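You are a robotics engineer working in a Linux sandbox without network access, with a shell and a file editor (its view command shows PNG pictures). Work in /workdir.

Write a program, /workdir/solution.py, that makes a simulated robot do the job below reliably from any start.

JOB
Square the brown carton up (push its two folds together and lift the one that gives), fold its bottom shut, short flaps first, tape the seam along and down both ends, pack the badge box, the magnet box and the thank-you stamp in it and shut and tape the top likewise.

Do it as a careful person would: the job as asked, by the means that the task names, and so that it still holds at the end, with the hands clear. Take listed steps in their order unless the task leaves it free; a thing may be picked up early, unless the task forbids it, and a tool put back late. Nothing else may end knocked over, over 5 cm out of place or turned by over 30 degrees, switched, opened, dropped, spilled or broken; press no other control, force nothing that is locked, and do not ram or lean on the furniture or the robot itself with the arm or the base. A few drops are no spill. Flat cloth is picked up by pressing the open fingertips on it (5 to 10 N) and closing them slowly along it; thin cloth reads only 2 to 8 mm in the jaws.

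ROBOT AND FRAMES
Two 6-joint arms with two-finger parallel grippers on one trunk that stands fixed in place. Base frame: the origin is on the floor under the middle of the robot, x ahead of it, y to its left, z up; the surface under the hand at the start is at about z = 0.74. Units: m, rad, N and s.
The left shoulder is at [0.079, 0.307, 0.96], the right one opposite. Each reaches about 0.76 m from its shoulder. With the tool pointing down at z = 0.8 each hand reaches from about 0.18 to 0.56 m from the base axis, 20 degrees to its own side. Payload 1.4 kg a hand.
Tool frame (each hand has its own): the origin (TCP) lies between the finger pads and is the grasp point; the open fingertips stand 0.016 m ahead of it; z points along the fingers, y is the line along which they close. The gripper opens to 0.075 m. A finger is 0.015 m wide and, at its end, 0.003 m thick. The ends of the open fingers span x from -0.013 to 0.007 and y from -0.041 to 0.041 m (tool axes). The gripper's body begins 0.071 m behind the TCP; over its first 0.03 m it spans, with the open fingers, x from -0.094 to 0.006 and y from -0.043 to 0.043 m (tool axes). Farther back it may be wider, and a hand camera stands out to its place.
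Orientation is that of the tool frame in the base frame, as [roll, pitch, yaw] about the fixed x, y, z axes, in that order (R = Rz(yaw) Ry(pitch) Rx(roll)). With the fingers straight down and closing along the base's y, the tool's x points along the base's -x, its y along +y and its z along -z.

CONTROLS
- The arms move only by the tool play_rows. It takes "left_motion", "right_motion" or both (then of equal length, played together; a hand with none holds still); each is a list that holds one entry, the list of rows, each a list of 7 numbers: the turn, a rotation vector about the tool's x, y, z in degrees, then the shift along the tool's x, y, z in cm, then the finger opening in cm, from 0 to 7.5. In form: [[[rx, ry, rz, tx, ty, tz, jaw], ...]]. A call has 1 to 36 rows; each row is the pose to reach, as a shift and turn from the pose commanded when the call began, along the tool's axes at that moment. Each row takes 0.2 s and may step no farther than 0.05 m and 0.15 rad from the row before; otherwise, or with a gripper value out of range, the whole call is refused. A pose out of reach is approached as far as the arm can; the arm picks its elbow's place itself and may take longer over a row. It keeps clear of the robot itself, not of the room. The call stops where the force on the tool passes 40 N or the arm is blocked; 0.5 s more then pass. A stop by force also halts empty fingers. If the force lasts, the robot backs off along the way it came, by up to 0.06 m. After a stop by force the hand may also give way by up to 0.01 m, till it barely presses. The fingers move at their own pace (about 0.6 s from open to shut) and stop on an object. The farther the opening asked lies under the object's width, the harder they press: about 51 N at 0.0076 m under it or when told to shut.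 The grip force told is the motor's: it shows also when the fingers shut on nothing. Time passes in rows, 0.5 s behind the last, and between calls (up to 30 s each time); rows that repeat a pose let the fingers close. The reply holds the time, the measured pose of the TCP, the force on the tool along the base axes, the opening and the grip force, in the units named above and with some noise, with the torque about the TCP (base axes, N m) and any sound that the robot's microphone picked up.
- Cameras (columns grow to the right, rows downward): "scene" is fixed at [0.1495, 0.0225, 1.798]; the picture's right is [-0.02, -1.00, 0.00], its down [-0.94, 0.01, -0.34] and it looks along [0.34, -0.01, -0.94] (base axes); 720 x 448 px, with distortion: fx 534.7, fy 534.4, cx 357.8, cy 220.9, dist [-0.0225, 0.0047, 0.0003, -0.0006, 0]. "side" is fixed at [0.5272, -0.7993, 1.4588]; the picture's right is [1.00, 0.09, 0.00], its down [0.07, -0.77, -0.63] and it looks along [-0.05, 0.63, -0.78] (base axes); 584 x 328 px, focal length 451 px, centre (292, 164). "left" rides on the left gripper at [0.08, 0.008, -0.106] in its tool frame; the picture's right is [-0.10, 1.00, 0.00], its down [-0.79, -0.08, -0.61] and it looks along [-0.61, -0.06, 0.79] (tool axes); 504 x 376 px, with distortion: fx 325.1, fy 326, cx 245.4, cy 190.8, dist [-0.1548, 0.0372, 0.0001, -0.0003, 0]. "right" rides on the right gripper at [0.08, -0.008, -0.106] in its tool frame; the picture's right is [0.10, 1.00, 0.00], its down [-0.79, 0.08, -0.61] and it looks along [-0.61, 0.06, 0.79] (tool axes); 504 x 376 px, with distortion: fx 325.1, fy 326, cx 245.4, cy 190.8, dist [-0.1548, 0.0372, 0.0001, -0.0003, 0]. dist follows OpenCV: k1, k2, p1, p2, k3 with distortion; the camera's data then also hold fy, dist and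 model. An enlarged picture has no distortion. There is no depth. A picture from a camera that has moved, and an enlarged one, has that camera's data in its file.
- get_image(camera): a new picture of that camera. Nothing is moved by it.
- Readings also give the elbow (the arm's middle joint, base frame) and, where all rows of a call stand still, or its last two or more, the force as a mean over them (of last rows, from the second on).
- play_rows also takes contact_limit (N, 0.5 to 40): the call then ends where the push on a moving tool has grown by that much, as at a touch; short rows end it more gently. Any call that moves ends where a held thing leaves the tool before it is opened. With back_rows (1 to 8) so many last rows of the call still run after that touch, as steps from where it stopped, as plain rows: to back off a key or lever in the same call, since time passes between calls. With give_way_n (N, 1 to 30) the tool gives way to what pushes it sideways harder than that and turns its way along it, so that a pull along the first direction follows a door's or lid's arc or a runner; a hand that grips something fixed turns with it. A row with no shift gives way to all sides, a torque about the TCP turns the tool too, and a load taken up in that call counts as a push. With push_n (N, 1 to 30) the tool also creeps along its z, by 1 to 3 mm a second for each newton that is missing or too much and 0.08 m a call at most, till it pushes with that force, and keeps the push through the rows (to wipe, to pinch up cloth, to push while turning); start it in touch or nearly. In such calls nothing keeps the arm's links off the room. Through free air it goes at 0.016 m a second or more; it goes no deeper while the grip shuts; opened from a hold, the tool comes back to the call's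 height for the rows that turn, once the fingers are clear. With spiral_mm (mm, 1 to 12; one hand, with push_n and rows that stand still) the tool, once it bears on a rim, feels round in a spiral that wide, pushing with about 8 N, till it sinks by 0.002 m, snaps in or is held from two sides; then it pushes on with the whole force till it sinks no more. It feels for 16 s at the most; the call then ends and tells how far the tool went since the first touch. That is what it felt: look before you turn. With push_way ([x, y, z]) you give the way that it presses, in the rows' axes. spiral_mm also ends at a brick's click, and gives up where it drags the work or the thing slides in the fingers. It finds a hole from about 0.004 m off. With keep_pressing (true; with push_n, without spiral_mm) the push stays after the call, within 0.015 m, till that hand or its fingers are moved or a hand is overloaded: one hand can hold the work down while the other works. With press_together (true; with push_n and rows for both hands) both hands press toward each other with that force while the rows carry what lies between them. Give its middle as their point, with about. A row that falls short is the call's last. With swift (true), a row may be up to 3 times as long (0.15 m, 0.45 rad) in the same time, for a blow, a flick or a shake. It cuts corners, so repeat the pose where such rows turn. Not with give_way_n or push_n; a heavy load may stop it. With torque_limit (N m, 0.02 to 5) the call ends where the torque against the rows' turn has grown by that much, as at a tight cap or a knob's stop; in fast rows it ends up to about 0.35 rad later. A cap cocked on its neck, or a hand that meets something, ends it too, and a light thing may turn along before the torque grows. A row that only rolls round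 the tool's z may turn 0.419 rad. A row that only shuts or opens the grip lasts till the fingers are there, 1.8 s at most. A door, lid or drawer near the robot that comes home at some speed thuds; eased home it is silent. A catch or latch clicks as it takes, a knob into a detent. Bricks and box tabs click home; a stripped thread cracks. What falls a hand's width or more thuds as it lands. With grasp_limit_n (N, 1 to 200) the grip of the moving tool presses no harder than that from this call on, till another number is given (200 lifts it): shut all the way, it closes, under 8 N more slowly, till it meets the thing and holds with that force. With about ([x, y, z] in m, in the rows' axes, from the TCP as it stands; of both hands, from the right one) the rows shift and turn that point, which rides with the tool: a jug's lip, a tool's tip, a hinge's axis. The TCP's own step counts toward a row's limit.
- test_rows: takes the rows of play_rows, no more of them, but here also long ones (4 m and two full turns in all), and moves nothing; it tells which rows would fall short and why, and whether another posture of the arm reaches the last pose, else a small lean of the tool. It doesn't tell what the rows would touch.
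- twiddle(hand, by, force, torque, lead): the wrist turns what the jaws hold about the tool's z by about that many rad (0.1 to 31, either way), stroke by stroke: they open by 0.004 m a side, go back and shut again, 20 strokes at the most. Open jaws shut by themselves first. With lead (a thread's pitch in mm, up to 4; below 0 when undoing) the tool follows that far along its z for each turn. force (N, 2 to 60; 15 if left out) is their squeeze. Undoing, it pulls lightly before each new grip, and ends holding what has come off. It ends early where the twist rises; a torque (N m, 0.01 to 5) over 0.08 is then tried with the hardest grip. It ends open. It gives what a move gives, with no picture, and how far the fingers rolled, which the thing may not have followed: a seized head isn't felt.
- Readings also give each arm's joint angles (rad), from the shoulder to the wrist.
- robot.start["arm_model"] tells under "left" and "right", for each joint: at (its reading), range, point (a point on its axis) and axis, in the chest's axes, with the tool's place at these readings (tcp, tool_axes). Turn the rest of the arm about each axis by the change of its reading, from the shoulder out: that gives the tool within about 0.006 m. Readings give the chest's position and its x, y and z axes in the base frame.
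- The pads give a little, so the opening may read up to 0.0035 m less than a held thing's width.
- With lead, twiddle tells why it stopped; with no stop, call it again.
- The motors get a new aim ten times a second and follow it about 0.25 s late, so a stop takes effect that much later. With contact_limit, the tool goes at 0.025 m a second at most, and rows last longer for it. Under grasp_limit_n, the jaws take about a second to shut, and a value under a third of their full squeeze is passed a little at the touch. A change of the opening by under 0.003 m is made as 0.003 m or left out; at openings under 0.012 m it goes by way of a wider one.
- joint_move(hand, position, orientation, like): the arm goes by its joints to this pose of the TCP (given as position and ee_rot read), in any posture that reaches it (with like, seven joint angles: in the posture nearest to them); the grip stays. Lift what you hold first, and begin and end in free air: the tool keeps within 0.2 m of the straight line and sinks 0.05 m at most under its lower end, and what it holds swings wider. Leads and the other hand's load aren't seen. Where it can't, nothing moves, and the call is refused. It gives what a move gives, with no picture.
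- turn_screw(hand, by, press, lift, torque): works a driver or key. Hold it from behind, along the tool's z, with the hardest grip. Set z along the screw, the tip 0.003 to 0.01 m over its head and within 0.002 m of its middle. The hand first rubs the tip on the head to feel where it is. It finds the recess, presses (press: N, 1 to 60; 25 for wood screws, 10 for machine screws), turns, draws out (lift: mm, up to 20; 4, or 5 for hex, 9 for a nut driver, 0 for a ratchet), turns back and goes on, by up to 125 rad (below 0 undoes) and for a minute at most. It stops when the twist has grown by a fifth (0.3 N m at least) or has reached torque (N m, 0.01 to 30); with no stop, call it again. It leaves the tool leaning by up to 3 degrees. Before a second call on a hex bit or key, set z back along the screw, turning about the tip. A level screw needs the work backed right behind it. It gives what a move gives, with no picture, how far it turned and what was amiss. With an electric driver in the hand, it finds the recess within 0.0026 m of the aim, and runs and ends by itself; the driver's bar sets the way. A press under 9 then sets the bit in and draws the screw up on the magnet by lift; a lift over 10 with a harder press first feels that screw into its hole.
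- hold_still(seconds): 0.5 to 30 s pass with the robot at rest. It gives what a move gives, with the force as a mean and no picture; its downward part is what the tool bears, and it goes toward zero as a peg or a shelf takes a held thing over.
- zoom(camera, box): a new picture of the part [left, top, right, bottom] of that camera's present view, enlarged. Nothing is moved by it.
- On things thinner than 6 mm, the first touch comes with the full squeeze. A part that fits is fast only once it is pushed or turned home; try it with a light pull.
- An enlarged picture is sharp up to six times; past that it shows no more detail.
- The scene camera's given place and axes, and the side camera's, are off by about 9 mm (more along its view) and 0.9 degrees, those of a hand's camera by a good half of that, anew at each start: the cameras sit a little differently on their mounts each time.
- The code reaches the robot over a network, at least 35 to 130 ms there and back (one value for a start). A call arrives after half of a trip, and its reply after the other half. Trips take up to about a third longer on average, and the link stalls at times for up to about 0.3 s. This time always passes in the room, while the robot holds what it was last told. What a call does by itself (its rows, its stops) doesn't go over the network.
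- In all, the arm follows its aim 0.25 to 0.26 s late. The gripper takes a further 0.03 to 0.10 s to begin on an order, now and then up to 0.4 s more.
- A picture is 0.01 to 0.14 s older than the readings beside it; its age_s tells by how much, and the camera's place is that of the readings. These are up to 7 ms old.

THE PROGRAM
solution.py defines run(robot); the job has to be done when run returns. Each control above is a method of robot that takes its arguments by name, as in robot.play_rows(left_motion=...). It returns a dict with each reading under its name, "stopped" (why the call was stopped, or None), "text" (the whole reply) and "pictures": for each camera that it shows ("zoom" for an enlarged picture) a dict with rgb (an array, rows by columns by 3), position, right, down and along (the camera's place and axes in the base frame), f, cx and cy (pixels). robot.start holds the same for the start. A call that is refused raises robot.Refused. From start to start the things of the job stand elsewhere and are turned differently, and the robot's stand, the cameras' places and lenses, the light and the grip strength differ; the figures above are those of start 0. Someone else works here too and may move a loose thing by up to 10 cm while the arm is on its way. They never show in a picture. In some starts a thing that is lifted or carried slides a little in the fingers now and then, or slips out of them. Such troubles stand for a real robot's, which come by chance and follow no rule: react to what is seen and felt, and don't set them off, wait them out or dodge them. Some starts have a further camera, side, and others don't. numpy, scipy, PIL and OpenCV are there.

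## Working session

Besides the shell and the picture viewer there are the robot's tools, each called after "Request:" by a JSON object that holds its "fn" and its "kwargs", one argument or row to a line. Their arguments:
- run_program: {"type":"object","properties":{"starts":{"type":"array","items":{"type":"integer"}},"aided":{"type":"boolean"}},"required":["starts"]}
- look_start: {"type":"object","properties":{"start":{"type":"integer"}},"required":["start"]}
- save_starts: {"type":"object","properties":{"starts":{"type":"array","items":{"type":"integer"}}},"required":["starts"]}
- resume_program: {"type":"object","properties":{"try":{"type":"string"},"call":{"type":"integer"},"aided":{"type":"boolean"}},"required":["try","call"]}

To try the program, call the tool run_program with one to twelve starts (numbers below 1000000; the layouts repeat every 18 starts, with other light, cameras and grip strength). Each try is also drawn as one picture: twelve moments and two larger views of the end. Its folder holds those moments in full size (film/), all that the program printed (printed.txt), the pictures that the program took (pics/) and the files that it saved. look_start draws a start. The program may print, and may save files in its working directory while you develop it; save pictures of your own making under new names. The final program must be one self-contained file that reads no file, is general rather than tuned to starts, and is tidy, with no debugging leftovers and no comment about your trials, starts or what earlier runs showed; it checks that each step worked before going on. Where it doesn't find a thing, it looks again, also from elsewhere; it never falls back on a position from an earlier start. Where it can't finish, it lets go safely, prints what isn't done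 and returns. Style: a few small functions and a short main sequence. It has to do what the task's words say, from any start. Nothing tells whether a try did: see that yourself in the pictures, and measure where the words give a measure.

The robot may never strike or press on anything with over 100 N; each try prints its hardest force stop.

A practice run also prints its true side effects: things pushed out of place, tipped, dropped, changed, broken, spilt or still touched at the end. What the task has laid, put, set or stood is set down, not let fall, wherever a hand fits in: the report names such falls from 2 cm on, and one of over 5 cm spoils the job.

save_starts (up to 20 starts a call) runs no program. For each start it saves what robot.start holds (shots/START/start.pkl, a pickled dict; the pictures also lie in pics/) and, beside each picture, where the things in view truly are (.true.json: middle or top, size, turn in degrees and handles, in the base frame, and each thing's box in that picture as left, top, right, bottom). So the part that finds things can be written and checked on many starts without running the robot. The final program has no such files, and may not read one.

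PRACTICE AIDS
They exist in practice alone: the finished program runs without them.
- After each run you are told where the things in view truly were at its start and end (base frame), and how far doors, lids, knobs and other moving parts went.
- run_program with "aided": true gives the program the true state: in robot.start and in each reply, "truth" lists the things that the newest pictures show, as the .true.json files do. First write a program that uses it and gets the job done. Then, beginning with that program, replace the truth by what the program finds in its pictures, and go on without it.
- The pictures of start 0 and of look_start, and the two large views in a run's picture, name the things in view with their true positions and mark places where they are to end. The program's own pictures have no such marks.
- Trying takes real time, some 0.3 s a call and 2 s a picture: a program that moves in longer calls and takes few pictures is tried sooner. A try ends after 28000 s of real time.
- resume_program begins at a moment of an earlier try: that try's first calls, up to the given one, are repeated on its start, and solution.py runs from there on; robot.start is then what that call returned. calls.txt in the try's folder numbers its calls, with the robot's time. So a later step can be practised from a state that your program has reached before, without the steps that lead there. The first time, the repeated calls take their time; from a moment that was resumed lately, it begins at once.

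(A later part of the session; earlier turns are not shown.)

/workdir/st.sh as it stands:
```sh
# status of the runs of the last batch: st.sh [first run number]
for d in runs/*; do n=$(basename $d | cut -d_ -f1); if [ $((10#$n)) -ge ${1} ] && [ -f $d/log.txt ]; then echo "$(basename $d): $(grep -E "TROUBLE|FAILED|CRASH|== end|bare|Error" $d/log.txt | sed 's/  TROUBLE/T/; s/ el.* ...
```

Request:
{"fn": "run_program", "kwargs": {
  "starts": [51,55,59,60,61,62,63,64,65],
  "aided": true
}}

```text
start 51: the program ran to its end; ended at 839 s after 543 calls; force stops 0; side effects: none; picture: runs/120_start51/film.png
truly, at the start (base frame, m): brown carton middle [0.33, -0.055, 0.742], turned -84.0 degrees; badge box middle [0.413, 0.148, 0.755], turned 78.0 degrees; brown carton inside top [0.286, -0.06, 0.818], turned -84.0 degrees; magnet box middle [0.611, 0.204, 0.757], turned 142.0 degrees; thank-you stamp middle [0.498, 0.107, 0.752], turned 74.0 degrees; brown carton back wall middle [0.346, -0.204, 0.751], turned to 178.0 degrees (shut 90.0, open 0.0); brown carton back top flap middle [0.435, -0.194, 0.751], turned to 0.0 degrees (shut 90.0, open 0.0); brown carton right wall middle [0.35, -0.239, 0.744], turned to 2.0 degrees (shut 90.0, open 0.0); brown carton back bottom flap middle [0.258, -0.214, 0.751], turned to 0.0 degrees (shut 90.0, open 0.0); brown carton right top flap middle [0.435, -0.23, 0.744], turned to -0.0 degrees (shut 90.0, open 0.0); brown carton right bottom flap middle [0.266, -0.248, 0.744], turned to -0.0 degrees (shut 90.0, open 0.0); brown carton left wall middle [0.326, -0.02, 0.748], turned to 2.0 degrees (shut 90.0, open 0.0); brown carton front top flap middle [0.418, -0.045, 0.742], turned to 0.0 degrees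 (shut 90.0, open 0.0); brown carton front bottom flap middle [0.242, -0.065, 0.742], turned to 0.0 degrees (shut 90.0, open 0.0); brown carton left top flap middle [0.411, -0.011, 0.748], turned to 0.0 degrees (shut 90.0, open 0.0); brown carton left bottom flap middle [0.242, -0.029, 0.748], turned to 0.0 degrees (shut 90.0, open 0.0)
truly, at the end (base frame, m): brown carton middle [0.36, 0.042, 0.792], turned 18.0 degrees; badge box middle [0.385, 0.0, 0.761], turned 22.0 degrees; brown carton inside top [0.384, -0.031, 0.748], turned 18.0 degrees; magnet box middle [0.402, -0.056, 0.765], turned -161.0 degrees; teal tape gun middle [0.441, -0.469, 0.769], turned -13.0 degrees; brown carton left top flap middle [0.316, -0.052, 0.832], turned to 100.1 degrees (shut 90.0, open 0.0); brown carton back top flap middle [0.402, -0.065, 0.843], turned to 90.6 degrees (shut 90.0, open 0.0); brown carton back wall middle [0.414, -0.102, 0.792], turned to 92.6 degrees (shut 90.0, open 0.0); brown carton left wall middle [0.281, -0.065, 0.792], turned to 87.4 degrees (shut 90.0, open 0.0); brown carton front top flap middle [0.372, 0.006, 0.843], turned to 90.6 degrees (shut 90.0, open 0.0)
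truly, parts that move: brown carton back wall turns from 90 (shut) to 0 (open) degrees: 178 at the start, 45 to 178 on the way, 92.6 at the end; brown carton back top flap turns from 90 (shut) to 0 (open) degrees: 0 at the start, -2.5 to 90.7 on the way, 90.6 at the end; brown carton right wall turns from 90 (shut) to 0 (open) degrees: 2 at the start, 2 to 135 on the way, 87.4 at the end; brown carton back bottom flap turns from 90 (shut) to 0 (open) degrees: 0 at the start, -22.6 to 90.7 on the way, 90 at the end; brown carton right top flap turns from 90 (shut) to 0 (open) degrees: -0 at the start, -0 to 169.6 on the way, 101.2 at the end; brown carton right bottom flap turns from 90 (shut) to 0 (open) degrees: -0 at the start, -0 to 172 on the way, 89.7 at the end; brown carton left wall turns from 90 (shut) to 0 (open) degrees: 2 at the start, 2 to 135 on the way, 87.4 at the end; brown carton front top flap turns from 90 (shut) to 0 (open) degrees: 0 at the start, -1 to 90.6 on the way, 90.6 at the end

start 55: the program ran to its end; ended at 813 s after 528 calls; force stops 1, the hardest at 40 N; side effects: none; picture: runs/120_start55/film.png
truly, at the start (base frame, m): brown carton middle [0.357, -0.127, 0.742], turned -89.0 degrees; badge box middle [0.262, 0.081, 0.755], turned 151.0 degrees; brown carton inside top [0.312, -0.127, 0.818], turned -89.0 degrees; magnet box middle [0.373, 0.115, 0.757], turned -135.0 degrees; thank-you stamp middle [0.578, -0.041, 0.752], turned -154.0 degrees; brown carton left bottom flap middle [0.271, -0.092, 0.748], turned to 0.0 degrees (shut 90.0, open 0.0); brown carton front bottom flap middle [0.268, -0.128, 0.742], turned to 0.0 degrees (shut 90.0, open 0.0); brown carton left wall middle [0.356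, -0.092, 0.748], turned to 2.0 degrees (shut 90.0, open 0.0); brown carton back bottom flap middle [0.269, -0.277, 0.751], turned to 0.0 degrees (shut 90.0, open 0.0); brown carton back wall middle [0.358, -0.277, 0.751], turned to 178.0 degrees (shut 90.0, open 0.0); brown carton left top flap middle [0.441, -0.091, 0.748], turned to 0.0 degrees (shut 90.0, open 0.0); brown carton front top flap middle [0.445, -0.126, 0.742], turned to 0.0 degrees (shut 90.0, open 0.0); brown carton right wall middle [0.358, -0.312, 0.744], turned to 2.0 degrees (shut 90.0, open 0.0); brown carton back top flap middle [0.447, -0.276, 0.751], turned to 0.0 degrees (shut 90.0, open 0.0)
truly, at the end (base frame, m): brown carton middle [0.353, 0.027, 0.792], turned 17.0 degrees; badge box middle [0.378, -0.015, 0.761], turned -159.0 degrees; brown carton inside top [0.376, -0.046, 0.748], turned 17.0 degrees; magnet box middle [0.398, -0.073, 0.763], turned -162.0 degrees; thank-you stamp middle [0.377, -0.021, 0.788], turned -162.0 degrees; brown carton back top flap middle [0.393, -0.081, 0.843], turned to 90.5 degrees (shut 90.0, open 0.0); brown carton left top flap middle [0.308, -0.066, 0.835], turned to 96.9 degrees (shut 90.0, open 0.0); brown carton back wall middle [0.405, -0.118, 0.792], turned to 92.6 degrees (shut 90.0, open 0.0); brown carton left wall middle [0.272, -0.079, 0.792], turned to 87.4 degrees (shut 90.0, open 0.0); teal tape gun middle [0.481, -0.607, 0.769], turned 20.0 degrees; brown carton front top flap middle [0.364, -0.01, 0.843], turned to 90.5 degrees (shut 90.0, open 0.0); brown carton left bottom flap middle [0.308, -0.066, 0.748], turned to 93.0 degrees (shut 90.0, open 0.0)
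truly, parts that move: brown carton left bottom flap turns from 90 (shut) to 0 (open) degrees: 0 at the start, 0 to 165.1 on the way, 93 at the end; brown carton front bottom flap turns from 90 (shut) to 0 (open) degrees: 0 at the start, -1.4 to 90.5 on the way, 90 at the end; brown carton left wall turns from 90 (shut) to 0 (open) degrees: 2 at the start, 2 to 135 on the way, 87.4 at the end; brown carton back bottom flap turns from 90 (shut) to 0 (open) degrees: 0 at the start, -23.3 to 90.6 on the way, 90 at the end; brown carton back wall turns from 90 (shut) to 0 (open) degrees: 178 at the start, 45 to 178 on the way, 92.6 at the end; brown carton left top flap turns from 90 (shut) to 0 (open) degrees: 0 at the start, 0 to 165.8 on the way, 96.9 at the end; brown carton front top flap turns from 90 (shut) to 0 (open) degrees: 0 at the start, -0.9 to 90.5 on the way, 90.5 at the end; brown carton right wall turns from 90 (shut) to 0 (open) degrees: 2 at the start, 2 to 135 on the way, 87.4 at the end
square: stopped in row 4 (left hand): the force on the tool passed its limit at 40 N (the readings are from after the stop); the commanded pose is now the measured one

start 59: the program ran to its end; ended at 760 s after 491 calls; force stops 0; side effects: none; picture: runs/120_start59/film.png
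truly, at the start (base frame, m): badge box middle [0.568, 0.063, 0.755], turned -179.0 degrees; brown carton inside top [0.39, -0.209, 0.818], turned -117.0 degrees; magnet box middle [0.428, 0.013, 0.757], turned 23.0 degrees; thank-you stamp middle [0.595, -0.097, 0.752], turned -149.0 degrees; brown carton back bottom flap middle [0.283, -0.323, 0.751], turned to 0.0 degrees (shut 90.0, open 0.0); brown carton back wall middle [0.362, -0.363, 0.751], turned to 178.0 degrees (shut 90.0, open 0.0); brown carton right wall middle [0.346, -0.395, 0.744], turned to 2.0 degrees (shut 90.0, open 0.0); brown carton front bottom flap middle [0.35, -0.189, 0.742], turned to 0.0 degrees (shut 90.0, open 0.0); brown carton left bottom flap middle [0.37, -0.16, 0.748], turned to 0.0 degrees (shut 90.0, open 0.0); brown carton left wall middle [0.446, -0.198, 0.748], turned to 2.0 degrees (shut 90.0, open 0.0); brown carton back top flap middle [0.441, -0.403, 0.751], turned to 0.0 degrees (shut 90.0, open 0.0); brown carton front top flap middle [0.509, -0.27, 0.742], turned to 0.0 degrees (shut 90.0, open 0.0); brown carton left top flap middle [0.521, -0.237, 0.748], turned to 0.0 degrees (shut 90.0, open 0.0)
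truly, at the end (base frame, m): 
truly, parts that move: brown carton back bottom flap turns from 90 (shut) to 0 (open) degrees: 0 at the start, -22.2 to 90.5 on the way, 90.3 at the end; brown carton back wall turns from 90 (shut) to 0 (open) degrees: 178 at the start, 45 to 178 on the way, 92.6 at the end; brown carton right wall turns from 90 (shut) to 0 (open) degrees: 2 at the start, 2 to 135 on the way, 87.4 at the end; brown carton front bottom flap turns from 90 (shut) to 0 (open) degrees: 0 at the start, -0.1 to 90.5 on the way, 90.3 at the end; brown carton left bottom flap turns from 90 (shut) to 0 (open) degrees: 0 at the start, 0 to 164.3 on the way, 91.6 at the end; brown carton left wall turns from 90 (shut) to 0 (open) degrees: 2 at the start, 2 to 135 on the way, 87.4 at the end; brown carton back top flap turns from 90 (shut) to 0 (open) degrees: 0 at the start, -1.9 to 5.4 on the way, 0.7 at the end; brown carton front top flap turns from 90 (shut) to 0 (open) degrees: 0 at the start, -3.9 to 7.9 on the way, 7.7 at the end
pack: stopped in row 1 (left hand): the held thing left the tool; the commanded pose is now the measured one
pack: stopped in row 13 (left hand): the held thing left the tool; the commanded pose is now the measured one
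pack: the carton is out of reach
pack: left hand out of reach, approached as far as the arm can
pack: left hand out of reach, approached as far as the arm can
pack: left hand out of reach, approached as far as the arm can
pack: left hand out of reach, approached as far as the arm can

start 60: the program ran to its end; ended at 892 s after 549 calls; force stops 2, the hardest at 40 N; side effects: none; picture: runs/120_start60/film.png
truly, at the start (base frame, m): brown carton middle [0.393, -0.212, 0.742], turned -94.0 degrees; badge box middle [0.285, 0.066, 0.755], turned 67.0 degrees; brown carton inside top [0.348, -0.209, 0.818], turned -94.0 degrees; magnet box middle [0.387, 0.064, 0.757], turned 105.0 degrees; thank-you stamp middle [0.496, 0.074, 0.752], turned -113.0 degrees; brown carton front bottom flap middle [0.304, -0.206, 0.742], turned to 0.0 degrees (shut 90.0, open 0.0); brown carton left bottom flap middle [0.31, -0.171, 0.748], turned to 0.0 degrees (shut 90.0, open 0.0); brown carton back bottom flap middle [0.294, -0.355, 0.751], turned to 0.0 degrees (shut 90.0, open 0.0); brown carton left wall middle [0.395, -0.177, 0.748], turned to 2.0 degrees (shut 90.0, open 0.0); brown carton back wall middle [0.383, -0.361, 0.751], turned to 178.0 degrees (shut 90.0, open 0.0); brown carton front top flap middle [0.481, -0.218, 0.742], turned to 0.0 degrees (shut 90.0, open 0.0); brown carton left top flap middle [0.48, -0.182, 0.748], turned to 0.0 degrees (shut 90.0, open 0.0); brown carton back top flap middle [0.471, -0.367, 0.751], turned to 0.0 degrees (shut 90.0, open 0.0); teal tape gun middle [0.404, -0.586, 0.769], turned 10.0 degrees
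truly, at the end (base frame, m): brown carton middle [0.356, 0.033, 0.792], turned 19.0 degrees; badge box middle [0.38, -0.007, 0.761], turned 23.0 degrees; brown carton inside top [0.381, -0.039, 0.748], turned 19.0 degrees; magnet box middle [0.402, -0.066, 0.763], turned -161.0 degrees; thank-you stamp middle [0.382, -0.012, 0.788], turned -162.0 degrees; teal tape gun middle [0.396, -0.586, 0.769], turned 11.0 degrees; brown carton left top flap middle [0.313, -0.061, 0.835], turned to 96.1 degrees (shut 90.0, open 0.0); brown carton back top flap middle [0.399, -0.074, 0.843], turned to 90.6 degrees (shut 90.0, open 0.0); brown carton back wall middle [0.412, -0.11, 0.792], turned to 92.6 degrees (shut 90.0, open 0.0); brown carton left wall middle [0.278, -0.074, 0.792], turned to 87.4 degrees (shut 90.0, open 0.0); brown carton front top flap middle [0.369, -0.003, 0.843], turned to 90.5 degrees (shut 90.0, open 0.0); brown carton left bottom flap middle [0.313, -0.061, 0.749], turned to 95.1 degrees (shut 90.0, open 0.0)
truly, parts that move: brown carton front bottom flap turns from 90 (shut) to 0 (open) degrees: 0 at the start, 0 to 90.6 on the way, 90 at the end; brown carton left bottom flap turns from 90 (shut) to 0 (open) degrees: 0 at the start, 0 to 166.8 on the way, 95.1 at the end; brown carton back bottom flap turns from 90 (shut) to 0 (open) degrees: 0 at the start, -20.4 to 90.6 on the way, 90 at the end; brown carton left wall turns from 90 (shut) to 0 (open) degrees: 2 at the start, 2 to 135 on the way, 87.4 at the end; brown carton back wall turns from 90 (shut) to 0 (open) degrees: 178 at the start, 45 to 178 on the way, 92.6 at the end; brown carton front top flap turns from 90 (shut) to 0 (open) degrees: 0 at the start, -0.9 to 90.5 on the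 way, 90.5 at the end; brown carton left top flap turns from 90 (shut) to 0 (open) degrees: 0 at the start, 0 to 165.7 on the way, 96.1 at the end; brown carton back top flap turns from 90 (shut) to 0 (open) degrees: 0 at the start, -1.2 to 90.6 on the way, 90.6 at the end
square: stopped in row 4 (left hand): the force on the tool passed its limit at 40 N (the readings are from after the stop); the commanded pose is now the measured one
square: stopped in row 4 (left hand): the force on the tool passed its limit at 40 N (the readings are from after the stop); the commanded pose is now the measured one

start 61: the program ran to its end; ended at 808 s after 521 calls; force stops 0; side effects: none; picture: runs/120_start61/film.png
truly, at the start (base frame, m): brown carton middle [0.508, -0.085, 0.742], turned -108.0 degrees; badge box middle [0.475, 0.119, 0.755], turned -116.0 degrees; brown carton inside top [0.466, -0.071, 0.818], turned -108.0 degrees; magnet box middle [0.32, 0.097, 0.757], turned 96.0 degrees; thank-you stamp middle [0.527, 0.254, 0.752], turned -36.0 degrees; brown carton back bottom flap middle [0.378, -0.2, 0.751], turned to 0.0 degrees (shut 90.0, open 0.0); brown carton front bottom flap middle [0.424, -0.057, 0.742], turned to 0.0 degrees (shut 90.0, open 0.0); brown carton left bottom flap middle [0.439, -0.025, 0.748], turned to 0.0 degrees (shut 90.0, open 0.0); brown carton back wall middle [0.462, -0.227, 0.751], turned to 178.0 degrees (shut 90.0, open 0.0); brown carton left wall middle [0.519, -0.051, 0.748], turned to 2.0 degrees (shut 90.0, open 0.0); brown carton back top flap middle [0.546, -0.255, 0.751], turned to 0.0 degrees (shut 90.0, open 0.0); brown carton front top flap middle [0.593, -0.112, 0.742], turned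 to 0.0 degrees (shut 90.0, open 0.0); brown carton left top flap middle [0.6, -0.078, 0.748], turned to 0.0 degrees (shut 90.0, open 0.0)
truly, at the end (base frame, m): brown carton middle [0.363, 0.022, 0.792], turned 18.0 degrees; badge box middle [0.384, -0.022, 0.76], turned -155.0 degrees; brown carton inside top [0.387, -0.051, 0.748], turned 18.0 degrees; thank-you stamp middle [0.39, -0.025, 0.788], turned 19.0 degrees; teal tape gun middle [0.399, -0.527, 0.769], turned 26.0 degrees; brown carton left top flap middle [0.32, -0.072, 0.834], turned to 97.1 degrees (shut 90.0, open 0.0); brown carton back top flap middle [0.406, -0.086, 0.843], turned to 90.5 degrees (shut 90.0, open 0.0); brown carton back wall middle [0.418, -0.122, 0.792], turned to 92.6 degrees (shut 90.0, open 0.0); brown carton left wall middle [0.284, -0.086, 0.792], turned to 87.4 degrees (shut 90.0, open 0.0); brown carton front top flap middle [0.375, -0.015, 0.843], turned to 90.5 degrees (shut 90.0, open 0.0); brown carton left bottom flap middle [0.32, -0.072, 0.751], turned to 97.9 degrees (shut 90.0, open 0.0)
truly, parts that move: brown carton back bottom flap turns from 90 (shut) to 0 (open) degrees: 0 at the start, -22.2 to 90.6 on the way, 90 at the end; brown carton front bottom flap turns from 90 (shut) to 0 (open) degrees: 0 at the start, -1.4 to 90.6 on the way, 90 at the end; brown carton left bottom flap turns from 90 (shut) to 0 (open) degrees: 0 at the start, 0 to 171.4 on the way, 97.9 at the end; brown carton back wall turns from 90 (shut) to 0 (open) degrees: 178 at the start, 45 to 178 on the way, 92.6 at the end; brown carton left wall turns from 90 (shut) to 0 (open) degrees: 2 at the start, 2 to 135 on the way, 87.4 at the end; brown carton back top flap turns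 from 90 (shut) to 0 (open) degrees: 0 at the start, -1 to 90.6 on the way, 90.5 at the end; brown carton front top flap turns from 90 (shut) to 0 (open) degrees: 0 at the start, -0.9 to 90.5 on the way, 90.5 at the end; brown carton left top flap turns from 90 (shut) to 0 (open) degrees: 0 at the start, 0 to 167.1 on the way, 97.1 at the end
fold_short_flaps: a short flap does not go down

start 62: the program ran to its end; ended at 826 s after 513 calls; force stops 0; side effects: none; picture: runs/120_start62/film.png
truly, at the start (base frame, m): brown carton middle [0.396, -0.049, 0.742], turned -75.0 degrees; badge box middle [0.437, 0.274, 0.755], turned -1.0 degrees; brown carton inside top [0.353, -0.06, 0.818], turned -75.0 degrees; magnet box middle [0.332, 0.185, 0.757], turned -15.0 degrees; thank-you stamp middle [0.47, 0.141, 0.752], turned -20.0 degrees; brown carton left bottom flap middle [0.305, -0.037, 0.748], turned to 0.0 degrees (shut 90.0, open 0.0); brown carton front bottom flap middle [0.31, -0.072, 0.742], turned to 0.0 degrees (shut 90.0, open 0.0); brown carton left wall middle [0.387, -0.015, 0.748], turned to 2.0 degrees (shut 90.0, open 0.0); brown carton back bottom flap middle [0.349, -0.217, 0.751], turned to 0.0 degrees (shut 90.0, open 0.0); brown carton back wall middle [0.435, -0.194, 0.751], turned to 178.0 degrees (shut 90.0, open 0.0); brown carton left top flap middle [0.469, 0.007, 0.748], turned to 0.0 degrees (shut 90.0, open 0.0); brown carton right bottom flap middle [0.362, -0.249, 0.744], turned to -0.0 degrees (shut 90.0, open 0.0); brown carton front top flap middle [0.482, -0.026, 0.742], turned to 0.0 degrees (shut 90.0, open 0.0); brown carton right wall middle [0.444, -0.228, 0.744], turned to 2.0 degrees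 (shut 90.0, open 0.0); brown carton back top flap middle [0.521, -0.17, 0.751], turned to 0.0 degrees (shut 90.0, open 0.0); brown carton right top flap middle [0.526, -0.205, 0.744], turned to -0.0 degrees (shut 90.0, open 0.0)
truly, at the end (base frame, m): brown carton middle [0.358, 0.025, 0.792], turned 21.0 degrees; badge box middle [0.384, -0.018, 0.761], turned 23.0 degrees; brown carton inside top [0.385, -0.047, 0.748], turned 21.0 degrees; magnet box middle [0.407, -0.072, 0.763], turned 23.0 degrees; thank-you stamp middle [0.384, -0.019, 0.788], turned 21.0 degrees; teal tape gun middle [0.381, -0.429, 0.769], turned 26.0 degrees; brown carton left top flap middle [0.318, -0.071, 0.833], turned to 98.9 degrees (shut 90.0, open 0.0); brown carton back top flap middle [0.404, -0.081, 0.843], turned to 90.5 degrees (shut 90.0, open 0.0); brown carton left wall middle [0.283, -0.086, 0.792], turned to 87.6 degrees (shut 90.0, open 0.0); brown carton back wall middle [0.418, -0.116, 0.792], turned to 92.4 degrees (shut 90.0, open 0.0); brown carton front top flap middle [0.371, -0.011, 0.843], turned to 90.5 degrees (shut 90.0, open 0.0); brown carton left bottom flap middle [0.318, -0.07, 0.747], turned to 92.1 degrees (shut 90.0, open 0.0)
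truly, parts that move: brown carton left bottom flap turns from 90 (shut) to 0 (open) degrees: 0 at the start, 0 to 164.8 on the way, 92.1 at the end; brown carton front bottom flap turns from 90 (shut) to 0 (open) degrees: 0 at the start, -1.4 to 90.6 on the way, 90 at the end; brown carton left wall turns from 90 (shut) to 0 (open) degrees: 2 at the start, 2 to 135 on the way, 87.6 at the end; brown carton back bottom flap turns from 90 (shut) to 0 (open) degrees: 0 at the start, -22.1 to 90.5 on the way, 90 at the end; brown carton back wall turns from 90 (shut) to 0 (open) degrees: 178 at the start, 45 to 178 on the way, 92.4 at the end; brown carton left top flap turns from 90 (shut) to 0 (open) degrees: 0 at the start, 0 to 168.4 on the way, 98.9 at the end; brown carton right bottom flap turns from 90 (shut) to 0 (open) degrees: -0 at the start, -0 to 168.4 on the way, 89.7 at the end; brown carton front top flap turns from 90 (shut) to 0 (open) degrees: 0 at the start, -1.5 to 90.6 on the way, 90.5 at the end

start 63: the program ran to its end; ended at 342 s after 455 calls; force stops 0; side effects: none; picture: runs/120_start63/film.png
truly, at the start (base frame, m): brown carton middle [0.307, -0.124, 0.742], turned -80.0 degrees; badge box middle [0.369, 0.185, 0.755], turned 85.0 degrees; brown carton inside top [0.264, -0.132, 0.818], turned -80.0 degrees; magnet box middle [0.422, 0.069, 0.757], turned -109.0 degrees; thank-you stamp middle [0.566, 0.084, 0.752], turned 137.0 degrees; brown carton left wall middle [0.301, -0.089, 0.748], turned to 2.0 degrees (shut 90.0, open 0.0); brown carton left bottom flap middle [0.218, -0.104, 0.748], turned to 0.0 degrees (shut 90.0, open 0.0); brown carton front bottom flap middle [0.22, -0.14, 0.742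], turned to 0.0 degrees (shut 90.0, open 0.0); brown carton left top flap middle [0.385, -0.074, 0.748], turned to 0.0 degrees (shut 90.0, open 0.0); brown carton front top flap middle [0.395, -0.108, 0.742], turned to 0.0 degrees (shut 90.0, open 0.0); brown carton back wall middle [0.334, -0.271, 0.751], turned to 178.0 degrees (shut 90.0, open 0.0); brown carton back bottom flap middle [0.247, -0.287, 0.751], turned to 0.0 degrees (shut 90.0, open 0.0); brown carton back top flap middle [0.421, -0.256, 0.751], turned to 0.0 degrees (shut 90.0, open 0.0); teal tape gun middle [0.456, -0.505, 0.769], turned 28.0 degrees
truly, at the end (base frame, m): brown carton middle [0.307, -0.124, 0.742], turned -80.0 degrees; badge box middle [0.369, 0.185, 0.755], turned 85.0 degrees; brown carton inside top [0.264, -0.132, 0.818], turned -80.0 degrees; magnet box middle [0.422, 0.069, 0.757], turned -109.0 degrees; thank-you stamp middle [0.566, 0.084, 0.752], turned 137.0 degrees; brown carton back bottom flap middle [0.247, -0.287, 0.751], turned to 0.0 degrees (shut 90.0, open 0.0); brown carton back wall middle [0.334, -0.271, 0.751], turned to 178.0 degrees (shut 90.0, open 0.0); brown carton back top flap middle [0.421, -0.256, 0.751], turned to 0.0 degrees (shut 90.0, open 0.0); teal tape gun middle [0.456, -0.505, 0.769], turned 28.0 degrees; brown carton front bottom flap middle [0.22, -0.14, 0.742], turned to 0.0 degrees (shut 90.0, open 0.0); brown carton left bottom flap middle [0.218, -0.104, 0.748], turned to 0.0 degrees (shut 90.0, open 0.0); brown carton left wall middle [0.301, -0.089, 0.748], turned to 2.0 degrees (shut 90.0, open 0.0); brown carton front top flap middle [0.395, -0.108, 0.742], turned to 0.0 degrees (shut 90.0, open 0.0); brown carton left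 top flap middle [0.385, -0.074, 0.748], turned to 0.0 degrees (shut 90.0, open 0.0)
truly, parts that move: brown carton left wall turns from 90 (shut) to 0 (open) degrees: 2 at the start, 2 to 2 on the way, 2 at the end; brown carton left bottom flap turns from 90 (shut) to 0 (open) degrees: 0 at the start, 0 to 0 on the way, 0 at the end; brown carton front bottom flap turns from 90 (shut) to 0 (open) degrees: 0 at the start, 0 to 0 on the way, 0 at the end; brown carton left top flap turns from 90 (shut) to 0 (open) degrees: 0 at the start, 0 to 0 on the way, 0 at the end; brown carton front top flap turns from 90 (shut) to 0 (open) degrees: 0 at the start, 0 to 0 on the way, 0 at the end; brown carton back wall turns from 90 (shut) to 0 (open) degrees: 178 at the start, 178 to 178 on the way, 178 at the end; brown carton back bottom flap turns from 90 (shut) to 0 (open) degrees: 0 at the start, 0 to 0 on the way, 0 at the end; brown carton back top flap turns from 90 (shut) to 0 (open) degrees: 0 at the start, 0 to 0 on the way, 0 at the end
calibrate: the carton moved while it was measured
calibrate: the carton moved while it was measured
calibrate: the carton moved while it was measured
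calibrate: the carton moved while it was measured
calibrate: the carton moved while it was measured
calibrate: the carton moved while it was measured
calibrate: the carton moved while it was measured

start 64: the program ran to its end; ended at 810 s after 527 calls; force stops 0; side effects: none; picture: runs/120_start64/film.png
truly, at the start (base frame, m): brown carton middle [0.362, 0.053, 0.742], turned -65.0 degrees; badge box middle [0.246, 0.251, 0.755], turned 80.0 degrees; brown carton inside top [0.321, 0.034, 0.818], turned -65.0 degrees; magnet box middle [0.365, 0.293, 0.757], turned 99.0 degrees; thank-you stamp middle [0.577, 0.172, 0.752], turned -45.0 degrees; brown carton back bottom flap middle [0.345, -0.12, 0.751], turned to 0.0 degrees (shut 90.0, open 0.0); brown carton front bottom flap middle [0.281, 0.016, 0.742], turned to 0.0 degrees (shut 90.0, open 0.0); brown carton left bottom flap middle [0.27, 0.049, 0.748], turned to 0.0 degrees (shut 90.0, open 0.0); brown carton back wall middle [0.425, -0.083, 0.751], turned to 178.0 degrees (shut 90.0, open 0.0); brown carton left top flap middle [0.424, 0.121, 0.748], turned to 0.0 degrees (shut 90.0, open 0.0); brown carton left wall middle [0.347, 0.085, 0.748], turned to 2.0 degrees (shut 90.0, open 0.0); brown carton front top flap middle [0.442, 0.091, 0.742], turned to 0.0 degrees (shut 90.0, open 0.0); brown carton back top flap middle [0.506, -0.045, 0.751], turned to 0.0 degrees (shut 90.0, open 0.0); teal tape gun middle [0.409, -0.388, 0.769], turned 14.0 degrees
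truly, at the end (base frame, m): brown carton middle [0.368, 0.032, 0.792], turned 21.0 degrees; badge box middle [0.393, -0.011, 0.76], turned 24.0 degrees; brown carton inside top [0.396, -0.04, 0.748], turned 21.0 degrees; magnet box middle [0.42, -0.065, 0.763], turned -159.0 degrees; thank-you stamp middle [0.394, -0.013, 0.788], turned 22.0 degrees; teal tape gun middle [0.412, -0.385, 0.769], turned 15.0 degrees; brown carton left top flap middle [0.329, -0.064, 0.838], turned to 92.1 degrees (shut 90.0, open 0.0); brown carton back top flap middle [0.415, -0.074, 0.843], turned to 90.4 degrees (shut 90.0, open 0.0); brown carton left wall middle [0.294, -0.079, 0.792], turned to 87.5 degrees (shut 90.0, open 0.0); brown carton back wall middle [0.429, -0.109, 0.792], turned to 92.5 degrees (shut 90.0, open 0.0); brown carton front top flap middle [0.382, -0.004, 0.843], turned to 90.4 degrees (shut 90.0, open 0.0); brown carton left bottom flap middle [0.329, -0.064, 0.747], turned to 92.0 degrees (shut 90.0, open 0.0)
truly, parts that move: brown carton back bottom flap turns from 90 (shut) to 0 (open) degrees: 0 at the start, -19.7 to 90.4 on the way, 90 at the end; brown carton front bottom flap turns from 90 (shut) to 0 (open) degrees: 0 at the start, -1.2 to 90.5 on the way, 90 at the end; brown carton left bottom flap turns from 90 (shut) to 0 (open) degrees: 0 at the start, 0 to 168 on the way, 92 at the end; brown carton back wall turns from 90 (shut) to 0 (open) degrees: 178 at the start, 45 to 178 on the way, 92.5 at the end; brown carton left top flap turns from 90 (shut) to 0 (open) degrees: 0 at the start, 0 to 162.4 on the way, 92.1 at the end; brown carton left wall turns from 90 (shut) to 0 (open) degrees: 2 at the start, 2 to 135 on the way, 87.5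 at the end; brown carton front top flap turns from 90 (shut) to 0 (open) degrees: 0 at the start, -1 to 90.4 on the way, 90.4 at the end; brown carton back top flap turns from 90 (shut) to 0 (open) degrees: 0 at the start, -1.5 to 90.5 on the way, 90.4 at the end
clear_table: the badge box is not in the fingers
pack: stopped in row 5 (left hand): the held thing left the tool; the commanded pose is now the measured one

start 65: the program ran to its end; ended at 778 s after 490 calls; force stops 0; side effects: none; picture: runs/120_start65/film.png
truly, at the start (base frame, m): brown carton middle [0.303, -0.123, 0.742], turned -87.0 degrees; badge box middle [0.312, 0.106, 0.755], turned -67.0 degrees; brown carton inside top [0.258, -0.126, 0.818], turned -87.0 degrees; magnet box middle [0.463, 0.123, 0.757], turned 70.0 degrees; thank-you stamp middle [0.556, 0.092, 0.752], turned 66.0 degrees; brown carton front top flap middle [0.392, -0.119, 0.742], turned to 0.0 degrees (shut 90.0, open 0.0); brown carton left top flap middle [0.386, -0.084, 0.748], turned to 0.0 degrees (shut 90.0, open 0.0); brown carton back top flap middle [0.399, -0.269, 0.751], turned to 0.0 degrees (shut 90.0, open 0.0); brown carton left wall middle [0.301, -0.088, 0.748], turned to 2.0 degrees (shut 90.0, open 0.0); brown carton back wall middle [0.31, -0.273, 0.751], turned to 178.0 degrees (shut 90.0, open 0.0); brown carton front bottom flap middle [0.214, -0.128, 0.742], turned to 0.0 degrees (shut 90.0, open 0.0); brown carton left bottom flap middle [0.216, -0.093, 0.748], turned to 0.0 degrees (shut 90.0, open 0.0); brown carton back bottom flap middle [0.222, -0.278, 0.751], turned to 0.0 degrees (shut 90.0, open 0.0); teal tape gun middle [0.46, -0.541, 0.769], turned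 -5.0 degrees
truly, at the end (base frame, m): brown carton middle [0.368, 0.027, 0.792], turned 15.0 degrees; badge box middle [0.392, -0.016, 0.761], turned 20.0 degrees; brown carton inside top [0.388, -0.047, 0.748], turned 15.0 degrees; magnet box middle [0.408, -0.076, 0.763], turned 15.0 degrees; thank-you stamp middle [0.394, -0.019, 0.788], turned 14.0 degrees; teal tape gun middle [0.466, -0.539, 0.769], turned -5.0 degrees; brown carton back top flap middle [0.405, -0.082, 0.843], turned to 90.6 degrees (shut 90.0, open 0.0); brown carton left top flap middle [0.32, -0.064, 0.835], turned to 96.1 degrees (shut 90.0, open 0.0); brown carton back wall middle [0.415, -0.119, 0.792], turned to 92.5 degrees (shut 90.0, open 0.0); brown carton left wall middle [0.284, -0.075, 0.792], turned to 87.5 degrees (shut 90.0, open 0.0); brown carton front top flap middle [0.378, -0.01, 0.843], turned to 90.5 degrees (shut 90.0, open 0.0)
truly, parts that move: brown carton front top flap turns from 90 (shut) to 0 (open) degrees: 0 at the start, -1.1 to 90.5 on the way, 90.5 at the end; brown carton left top flap turns from 90 (shut) to 0 (open) degrees: 0 at the start, 0 to 165.9 on the way, 96.1 at the end; brown carton back top flap turns from 90 (shut) to 0 (open) degrees: 0 at the start, -1.4 to 90.8 on the way, 90.6 at the end; brown carton left wall turns from 90 (shut) to 0 (open) degrees: 2 at the start, 2 to 135 on the way, 87.5 at the end; brown carton back wall turns from 90 (shut) to 0 (open) degrees: 178 at the start, 45 to 178 on the way, 92.5 at the end; brown carton front bottom flap turns from 90 (shut) to 0 (open) degrees: 0 at the start, -1.4 to 90.5 on the way, 90 at the end; brown carton left bottom flap turns from 90 (shut) to 0 (open) degrees: 0 at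 the start, 0 to 167.4 on the way, 93.7 at the end; brown carton back bottom flap turns from 90 (shut) to 0 (open) degrees: 0 at the start, -20.7 to 90.5 on the way, 90 at the end
```

```bash
cd /workdir && ./st.sh 120 | cut -c1-700; python3 dev/uerr.py 120 | tail -8
```

```text
120_start51:   bare [0. 0. 0.];  bare [0. 0. 0.];== end #543 839s C[384 -32 792] az19 W87 B90/90/90/90 T100/101/91/91;
120_start55: T square stopped in row 4 (left hand): the force on the tool passed its limit at 40 N (the readings are from after the stop); the commanded pose is no;  bare [0. 0. 0.];  bare [0. 0. 0.];== end #528 813s C[379 -43 792] az18 W87 B93/90/90/90 T97/99/90/90;
120_start59:   bare [0. 0. 0.];T pack stopped in row 1 (left hand): the held thing left the tool; the commanded pose is now the measured one;T pack stopped in row 13 (left hand): the held thing left the tool; the commanded pose is now the measured one;T pack the carton is out of reach;T pack left hand out of reach, approached as far as the arm can;T pack left hand out of reach, approached as far as the arm can;T pack left hand out of reach, approached as far as the arm can;T pack left hand out of reach, approached as far as the arm can;== FAILED pack;
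120_start60: T square stopped in row 4 (left hand): the force on the tool passed its limit at 40 N (the readings are from after the stop); the commanded pose is no;T square stopped in row 4 (left hand): the force on the tool passed its limit at 40 N (the readings are from after the stop); the commanded pose is no;  bare [0. 0. 0.];  bare [0. 0. 0.];== end #548 892s C[387 -42 792] az18 W87 B95/90/90/90 T96/99/90/91;
120_start61:   bare [0. 0. 0.];T fold_short_flaps a short flap does not go down;  bare [0. 0. 0.];== end #521 808s C[390 -46 792] az18 W87 B98/90/90/90 T97/98/90/90;
120_start62:   bare [0. 0. 0.];  bare [0. 0. 0.];== end #513 826s C[384 -40 792] az21 W88 B92/90/90/90 T99/96/90/90;
120_start63: T calibrate the carton moved while it was measured;T calibrate the carton moved while it was measured;T calibrate the carton moved while it was measured;T calibrate the carton moved while it was measured;T calibrate the carton moved while it was measured;T calibrate the carton moved while it was measured;T calibrate the carton moved while it was measured;== FAILED calibrate;
120_start64: T clear_table the badge box is not in the fingers;  bare [0. 0. 0.];T pack stopped in row 5 (left hand): the held thing left the tool; the commanded pose is now the measured one;  bare [0. 0. 0.];== end #527 810s C[386 -42 792] az21 W88 B92/90/90/90 T92/95/90/90;
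120_start65:   bare [0. 0. 0.];  bare [0. 0. 0.];== end #490 778s C[378 -39 792] az16 W88 B94/90/90/90 T96/100/90/91;
15 [  -4.13    2.27    1.13   -0.13 -101.8    -0.33    1.92    2.39] [4.26 2.02 2.39 2.58 3.31 3.16 1.84 1.66]
0 -0.1 2.6 -4.0 5.0 wall -0.3 3.2
0.5 0.4 2.6 -2.5 6.0 wall 0.2 3.0
0.7 0.7 2.7 -2.0999999999999996 6.4 wall 0.5 3.1
1 1.0 2.9 -3.0 7.0 wall 0.8 3.2
```

```bash
cd /workdir && ls src && wc -l src/* && cat src/3_look*
```

```text
1_base.py
2_see.py
3_look.py
4_items.py
5_square.py
6_stand.py
7_fold.py
8_tape.py
8_turn.py
8_u_pack.py
9_main.py
  393 src/1_base.py
  215 src/2_see.py
  130 src/3_look.py
  126 src/4_items.py
  119 src/5_square.py
  177 src/6_stand.py
   78 src/7_fold.py
  357 src/8_tape.py
   38 src/8_turn.py
   64 src/8_u_pack.py
   55 src/9_main.py
 1752 total

# ---- finding things, and finding out how the arms and cameras are off

CAMERA = np.array([0.08, 0, -0.106])
GAZE = frame([-0.42, 0, 0.91], Y)
MIDDLE = np.array([0.4, -0.1, TABLE])


def gaze(target, eye, roll):
    """The aim that has the hand's camera at eye and target in its picture, above the fingers."""
    towards = unit(target - eye)
    R = turn(roll * DEG * towards) @ frame(towards, cross(Z, towards + 0.3 * X)) @ GAZE.T
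    return Aim(eye - R @ CAMERA, R)


def survey_aims(arm, target, count=9):
    """Safe poses that show target, as different from each other as the joints allow."""
    random, aims, joints = np.random.default_rng(0), [], []
    for _ in range(1500):
        eye = np.array([random.uniform(0.15, 0.45), arm.side * random.uniform(-0.15, 0.35), random.uniform(0.95, 1.15)])
        aim = gaze(target, eye, random.uniform(-150, 150))
        hand = aim.p + np.vstack([HAND_OUTLINE, TIP]) @ aim.R.T
        if hand[:, 0].max() < 0.5 and hand[:, 2].min() > 0.87 and (arm.side * hand[:, 1]).min() > -0.17 \
                and aim.p[0] > 0.22 and norm((aim.p - arm.shoulder)[:2]) > 0.2 and arm.ease([aim]) > 0.1:
            aims.append(aim)
            joints.append(arm.motors(aim)[0] * [1, 1, 1, 1, 2, 1])
    joints = np.array(joints)
    distances = np.array([norm(aim.p - target) for aim in aims])
    chosen = [int(np.argmin(distances))]
    while len(chosen) < count:
        apart = np.linalg.norm(joints[:, None] - joints[chosen], axis=2).min(1)
        chosen.append(int(np.argmax(apart / distances)))
    return [aims[i] for i in sorted(chosen, key=lambda i: joints[i][5])]


def spot(view, shape, colour, near, span, yaws, least=1.0):
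    """The x, y and yaw of a thing within span of near, or None if the view does not show it."""
    score, place = search(view, shape, colour, near, span, yaws)
    if score < least:
        return None
    found = fit([view], shape, colour, place, [0.01, 0.01, 0.15], (0.012, 0.008, 0.005, 0.003), gap=0.005)
    return found.x if found.seen > 0.3 else None


def views_around(rig, arm):
    """The scene camera's view, and then more from a hand's camera and from above while that arm is out of the way."""
    rig.rest()
    yield rig.overview()
    for y in (0.2, 0.6, -0.1):
        target, eye = np.array([0.42, arm.side * y, TABLE]), np.array([0.27, arm.side * (0.12 + 0.6 * y), 1.15])
        aim, = arm.easiest([gaze(target, eye, arm.side * roll)] for roll in (90, -90))
        rig.travel({arm: aim._replace(jaw=OPEN)}, hold=1)
        yield rig.overview()
        yield rig.look(arm)


def find(rig, arm, name, spotter):
    """Looks for a thing, from one place after the other."""
    for view in views_around(rig, arm):
        place = spotter(view)
        if place is not None:
            return place
    raise Trouble(f'the {name} is nowhere to be seen')


def slot_darkness(view, x, y, yaw):
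    """How dark the slots between the upper flaps are, if the flat carton lies this way round."""
    along, across = np.meshgrid(np.r_[-0.115:-0.06:0.005, 0.06:0.115:0.005], np.arange(-0.012, 0.012, 0.001))
    up = heading(yaw)
    points = [x, y, TABLE + 0.01] + along[..., None] * up + (0.035 + across[..., None]) * cross(Z, up)
    light = sample(view.light, view.project(points)) + 1
    return np.median(1 - light.min(0) / np.median(light, 0))


def spot_flat(view):
    place = spot(view, lying_carton, 'brown', MIDDLE, 0.35, np.arange(-90, 90, 5) * DEG)
    if place is None:
        return None
    yaw = max((place[2], wrap(place[2] + np.pi)), key=lambda yaw: slot_darkness(view, *place[:2], yaw))
    return np.r_[place[:2], yaw]


def find_flat(rig):
    """The flat carton's x, y and yaw, and an enlarged view of it."""
    place = find(rig, rig.right, 'carton', spot_flat)
    rig.rest()
    view = rig.overview(on_table(place), 0.55)
    return fit([view], lying_carton, 'brown', place, [0.02, 0.02, 0.1]).x, view


def on_table(place, height=0.0):
    return np.array([place[0], place[1], TABLE + height])


def survey(rig, arm, target):
    views = []
    for aim in survey_aims(arm, target):
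        try:
            rig.swing(arm, aim)
        except rig.robot.Refused:
            continue
        rig.go(arm, aim, hold=0)
        views.append(rig.look(arm))
    rig.swing(arm, arm.home)
    return views


def calibrate(rig):
    """Looks at the flat carton from many sides and works out how the arms and cameras differ from their readings."""
    for arm in rig.arms:
        rig.swing(arm, arm.home)
    place, view = find_flat(rig)
    views = [view] + survey(rig, rig.left, on_table(place)) + survey(rig, rig.right, on_table(place))
    later = fit([rig.overview(on_table(place), 0.55)], lying_carton, 'brown', place, [0.02, 0.02, 0.1])
    check(later.seen > 0.4 and norm((later.x - place) * [1, 1, 0.2]) < 0.002, 'the carton moved while it was measured')

    def errors(x):
        return dict(zip((None, rig.left, rig.right), np.split(x[3:], [6, 6 + len(ARM_DOUBT)])))

    found = fit(views, lying_carton, 'brown', np.r_[place, np.zeros(6 + 2 * len(ARM_DOUBT))],
                np.r_[0.03, 0.03, 0.1, SCENE_DOUBT, ARM_DOUBT, ARM_DOUBT],
                (0.05, 0.04, 0.03, 0.02, 0.012, 0.006, 0.004, 0.003),
                lambda x: [view.placed(errors(x)[view.arm]) for view in views])
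    note('cal', found, views=views, poses=[view.placed(errors(found.x)[view.arm]) for view in views])  #dev
    check(found.matched > 0.6 and found.seen > 0.3, 'the cameras do not agree on where the carton is')
    rig.scene_error, rig.left.error, rig.right.error = errors(found.x).values()
    rig.places['carton'] = found.x[:3]
    for arm in rig.arms:
        rig.swing(arm, arm.home)
```

```bash
cd /workdir && head -60 runs/120_start63/log.txt | cut -c1-260
```

```text
== calibrate #0 0s 
#1 1s calibrate |r[300 -146 968] e[0 0 0]0d F[0 1 1] g75 
#2 3s calibrate 
#3 pic scene views_around
#4 pic scene find_flat
#5 5s survey |l[273 -129 926] e[-4 0 6]3d F[0 0 1] g75 
#6 6s survey |l[276 -131 929] e[-2 -2 10]1d F[1 0 1] g75 
#7 pic left survey
#8 7s survey |l[306 54 884] e[1 6 -13]4d F[1 -2 0] g75 
#9 8s survey |l[306 48 893] e[1 0 -5]2d F[1 -1 1] g75 
#10 pic left survey
#11 10s survey |l[343 -149 898] e[0 -5 8]3d F[-1 3 -1] g75 
#12 11s survey |l[342 -143 895] e[-1 0 6]1d F[-2 3 -1] g75 
#13 pic left survey
#14 12s survey |l[268 -87 859] e[-3 2 -10]6d F[1 -2 0] g75 
#15 12s survey |l[269 -89 861] e[-2 0 -9]3d F[2 -2 0] g75 
#16 pic left survey
#17 14s survey |l[357 -79 875] e[17 3 3]5d F[-3 3 -1] g75 
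#18 15s survey |l[345 -80 878] e[6 2 5]2d F[-3 4 0] g75 
#19 pic left survey
#20 16s survey |l[243 -54 858] e[-1 8 -15]4d F[3 -1 0] g75 
#21 17s survey |l[248 -60 865] e[4 3 -9]2d F[2 -2 -1] g75 
#22 pic left survey
#23 18s survey |l[356 -90 902] e[4 1 0]5d F[-4 2 0] g75 
#24 19s survey |l[352 -88 905] e[0 2 2]2d F[-4 2 0] g75 
#25 pic left survey
#26 20s survey |l[254 -168 873] e[-23 -5 -2]6d F[1 -2 1] g75 
#27 21s survey |l[274 -162 867] e[-4 0 -8]2d F[2 -3 1] g75 
#28 pic left survey
#29 23s survey |l[286 51 934] e[2 0 -13]3d F[2 0 0] g75 
#30 23s survey |l[287 50 941] e[2 -1 -6]1d F[2 -1 -1] g75 
#31 pic left survey
#32 25s survey 
#33 27s survey |r[319 -126 877] e[-4 0 4]4d F[0 0 0] g75 
#34 28s survey |r[322 -125 879] e[-1 2 5]2d F[-1 0 1] g75 
#35 pic right survey
#36 29s survey |r[321 -231 878] e[1 -8 5]5d F[2 2 0] g75 
#37 30s survey |r[321 -224 874] e[1 -2 2]2d F[2 1 0] g75 
#38 pic right survey
#39 31s survey |r[277 -149 871] e[-2 6 -9]5d F[-1 -3 0] g75 
#40 32s survey |r[276 -154 878] e[-2 1 -2]2d F[0 -2 0] g75 
#41 pic right survey
#42 33s survey |r[291 -250 892] e[-1 -9 1]4d F[3 2 0] g75 
#43 34s survey |r[290 -244 892] e[-1 -4 0]2d F[2 0 0] g75 
#44 pic right survey
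#45 35s survey |r[303 -282 871] e[-2 -8 0]5d F[0 0 1] g75 
#46 36s survey |r[307 -278 874] e[1 -4 3]2d F[0 -1 1] g75 
#47 pic right survey
#48 37s survey |r[330 -165 879] e[1 10 2]5d F[-3 0 0] g75 
#49 38s survey |r[329 -172 878] e[-1 4 2]2d F[-3 -1 0] g75 
#50 pic right survey
#51 39s survey |r[257 -247 880] e[-8 1 -5]3d F[1 -1 0] g75 
#52 40s survey |r[263 -247 884] e[-2 1 -1]1d F[1 -1 0] g75 
#53 pic right survey
#54 42s survey |r[233 -184 859] e[-14 0 -11]4d F[0 0 -1] g75 
#55 42s survey |r[236 -188 858] e[-11 -3 -12]3d F[1 -1 -1] g75 
#56 pic right survey
#57 44s survey |r[338 -229 891] e[2 -5 -5]4d F[-2 1 -1] g75 
#58 44s survey |r[333 -225 893] e[-2 -1 -4]2d F[-2 2 0] g75 
#59 pic right survey
```

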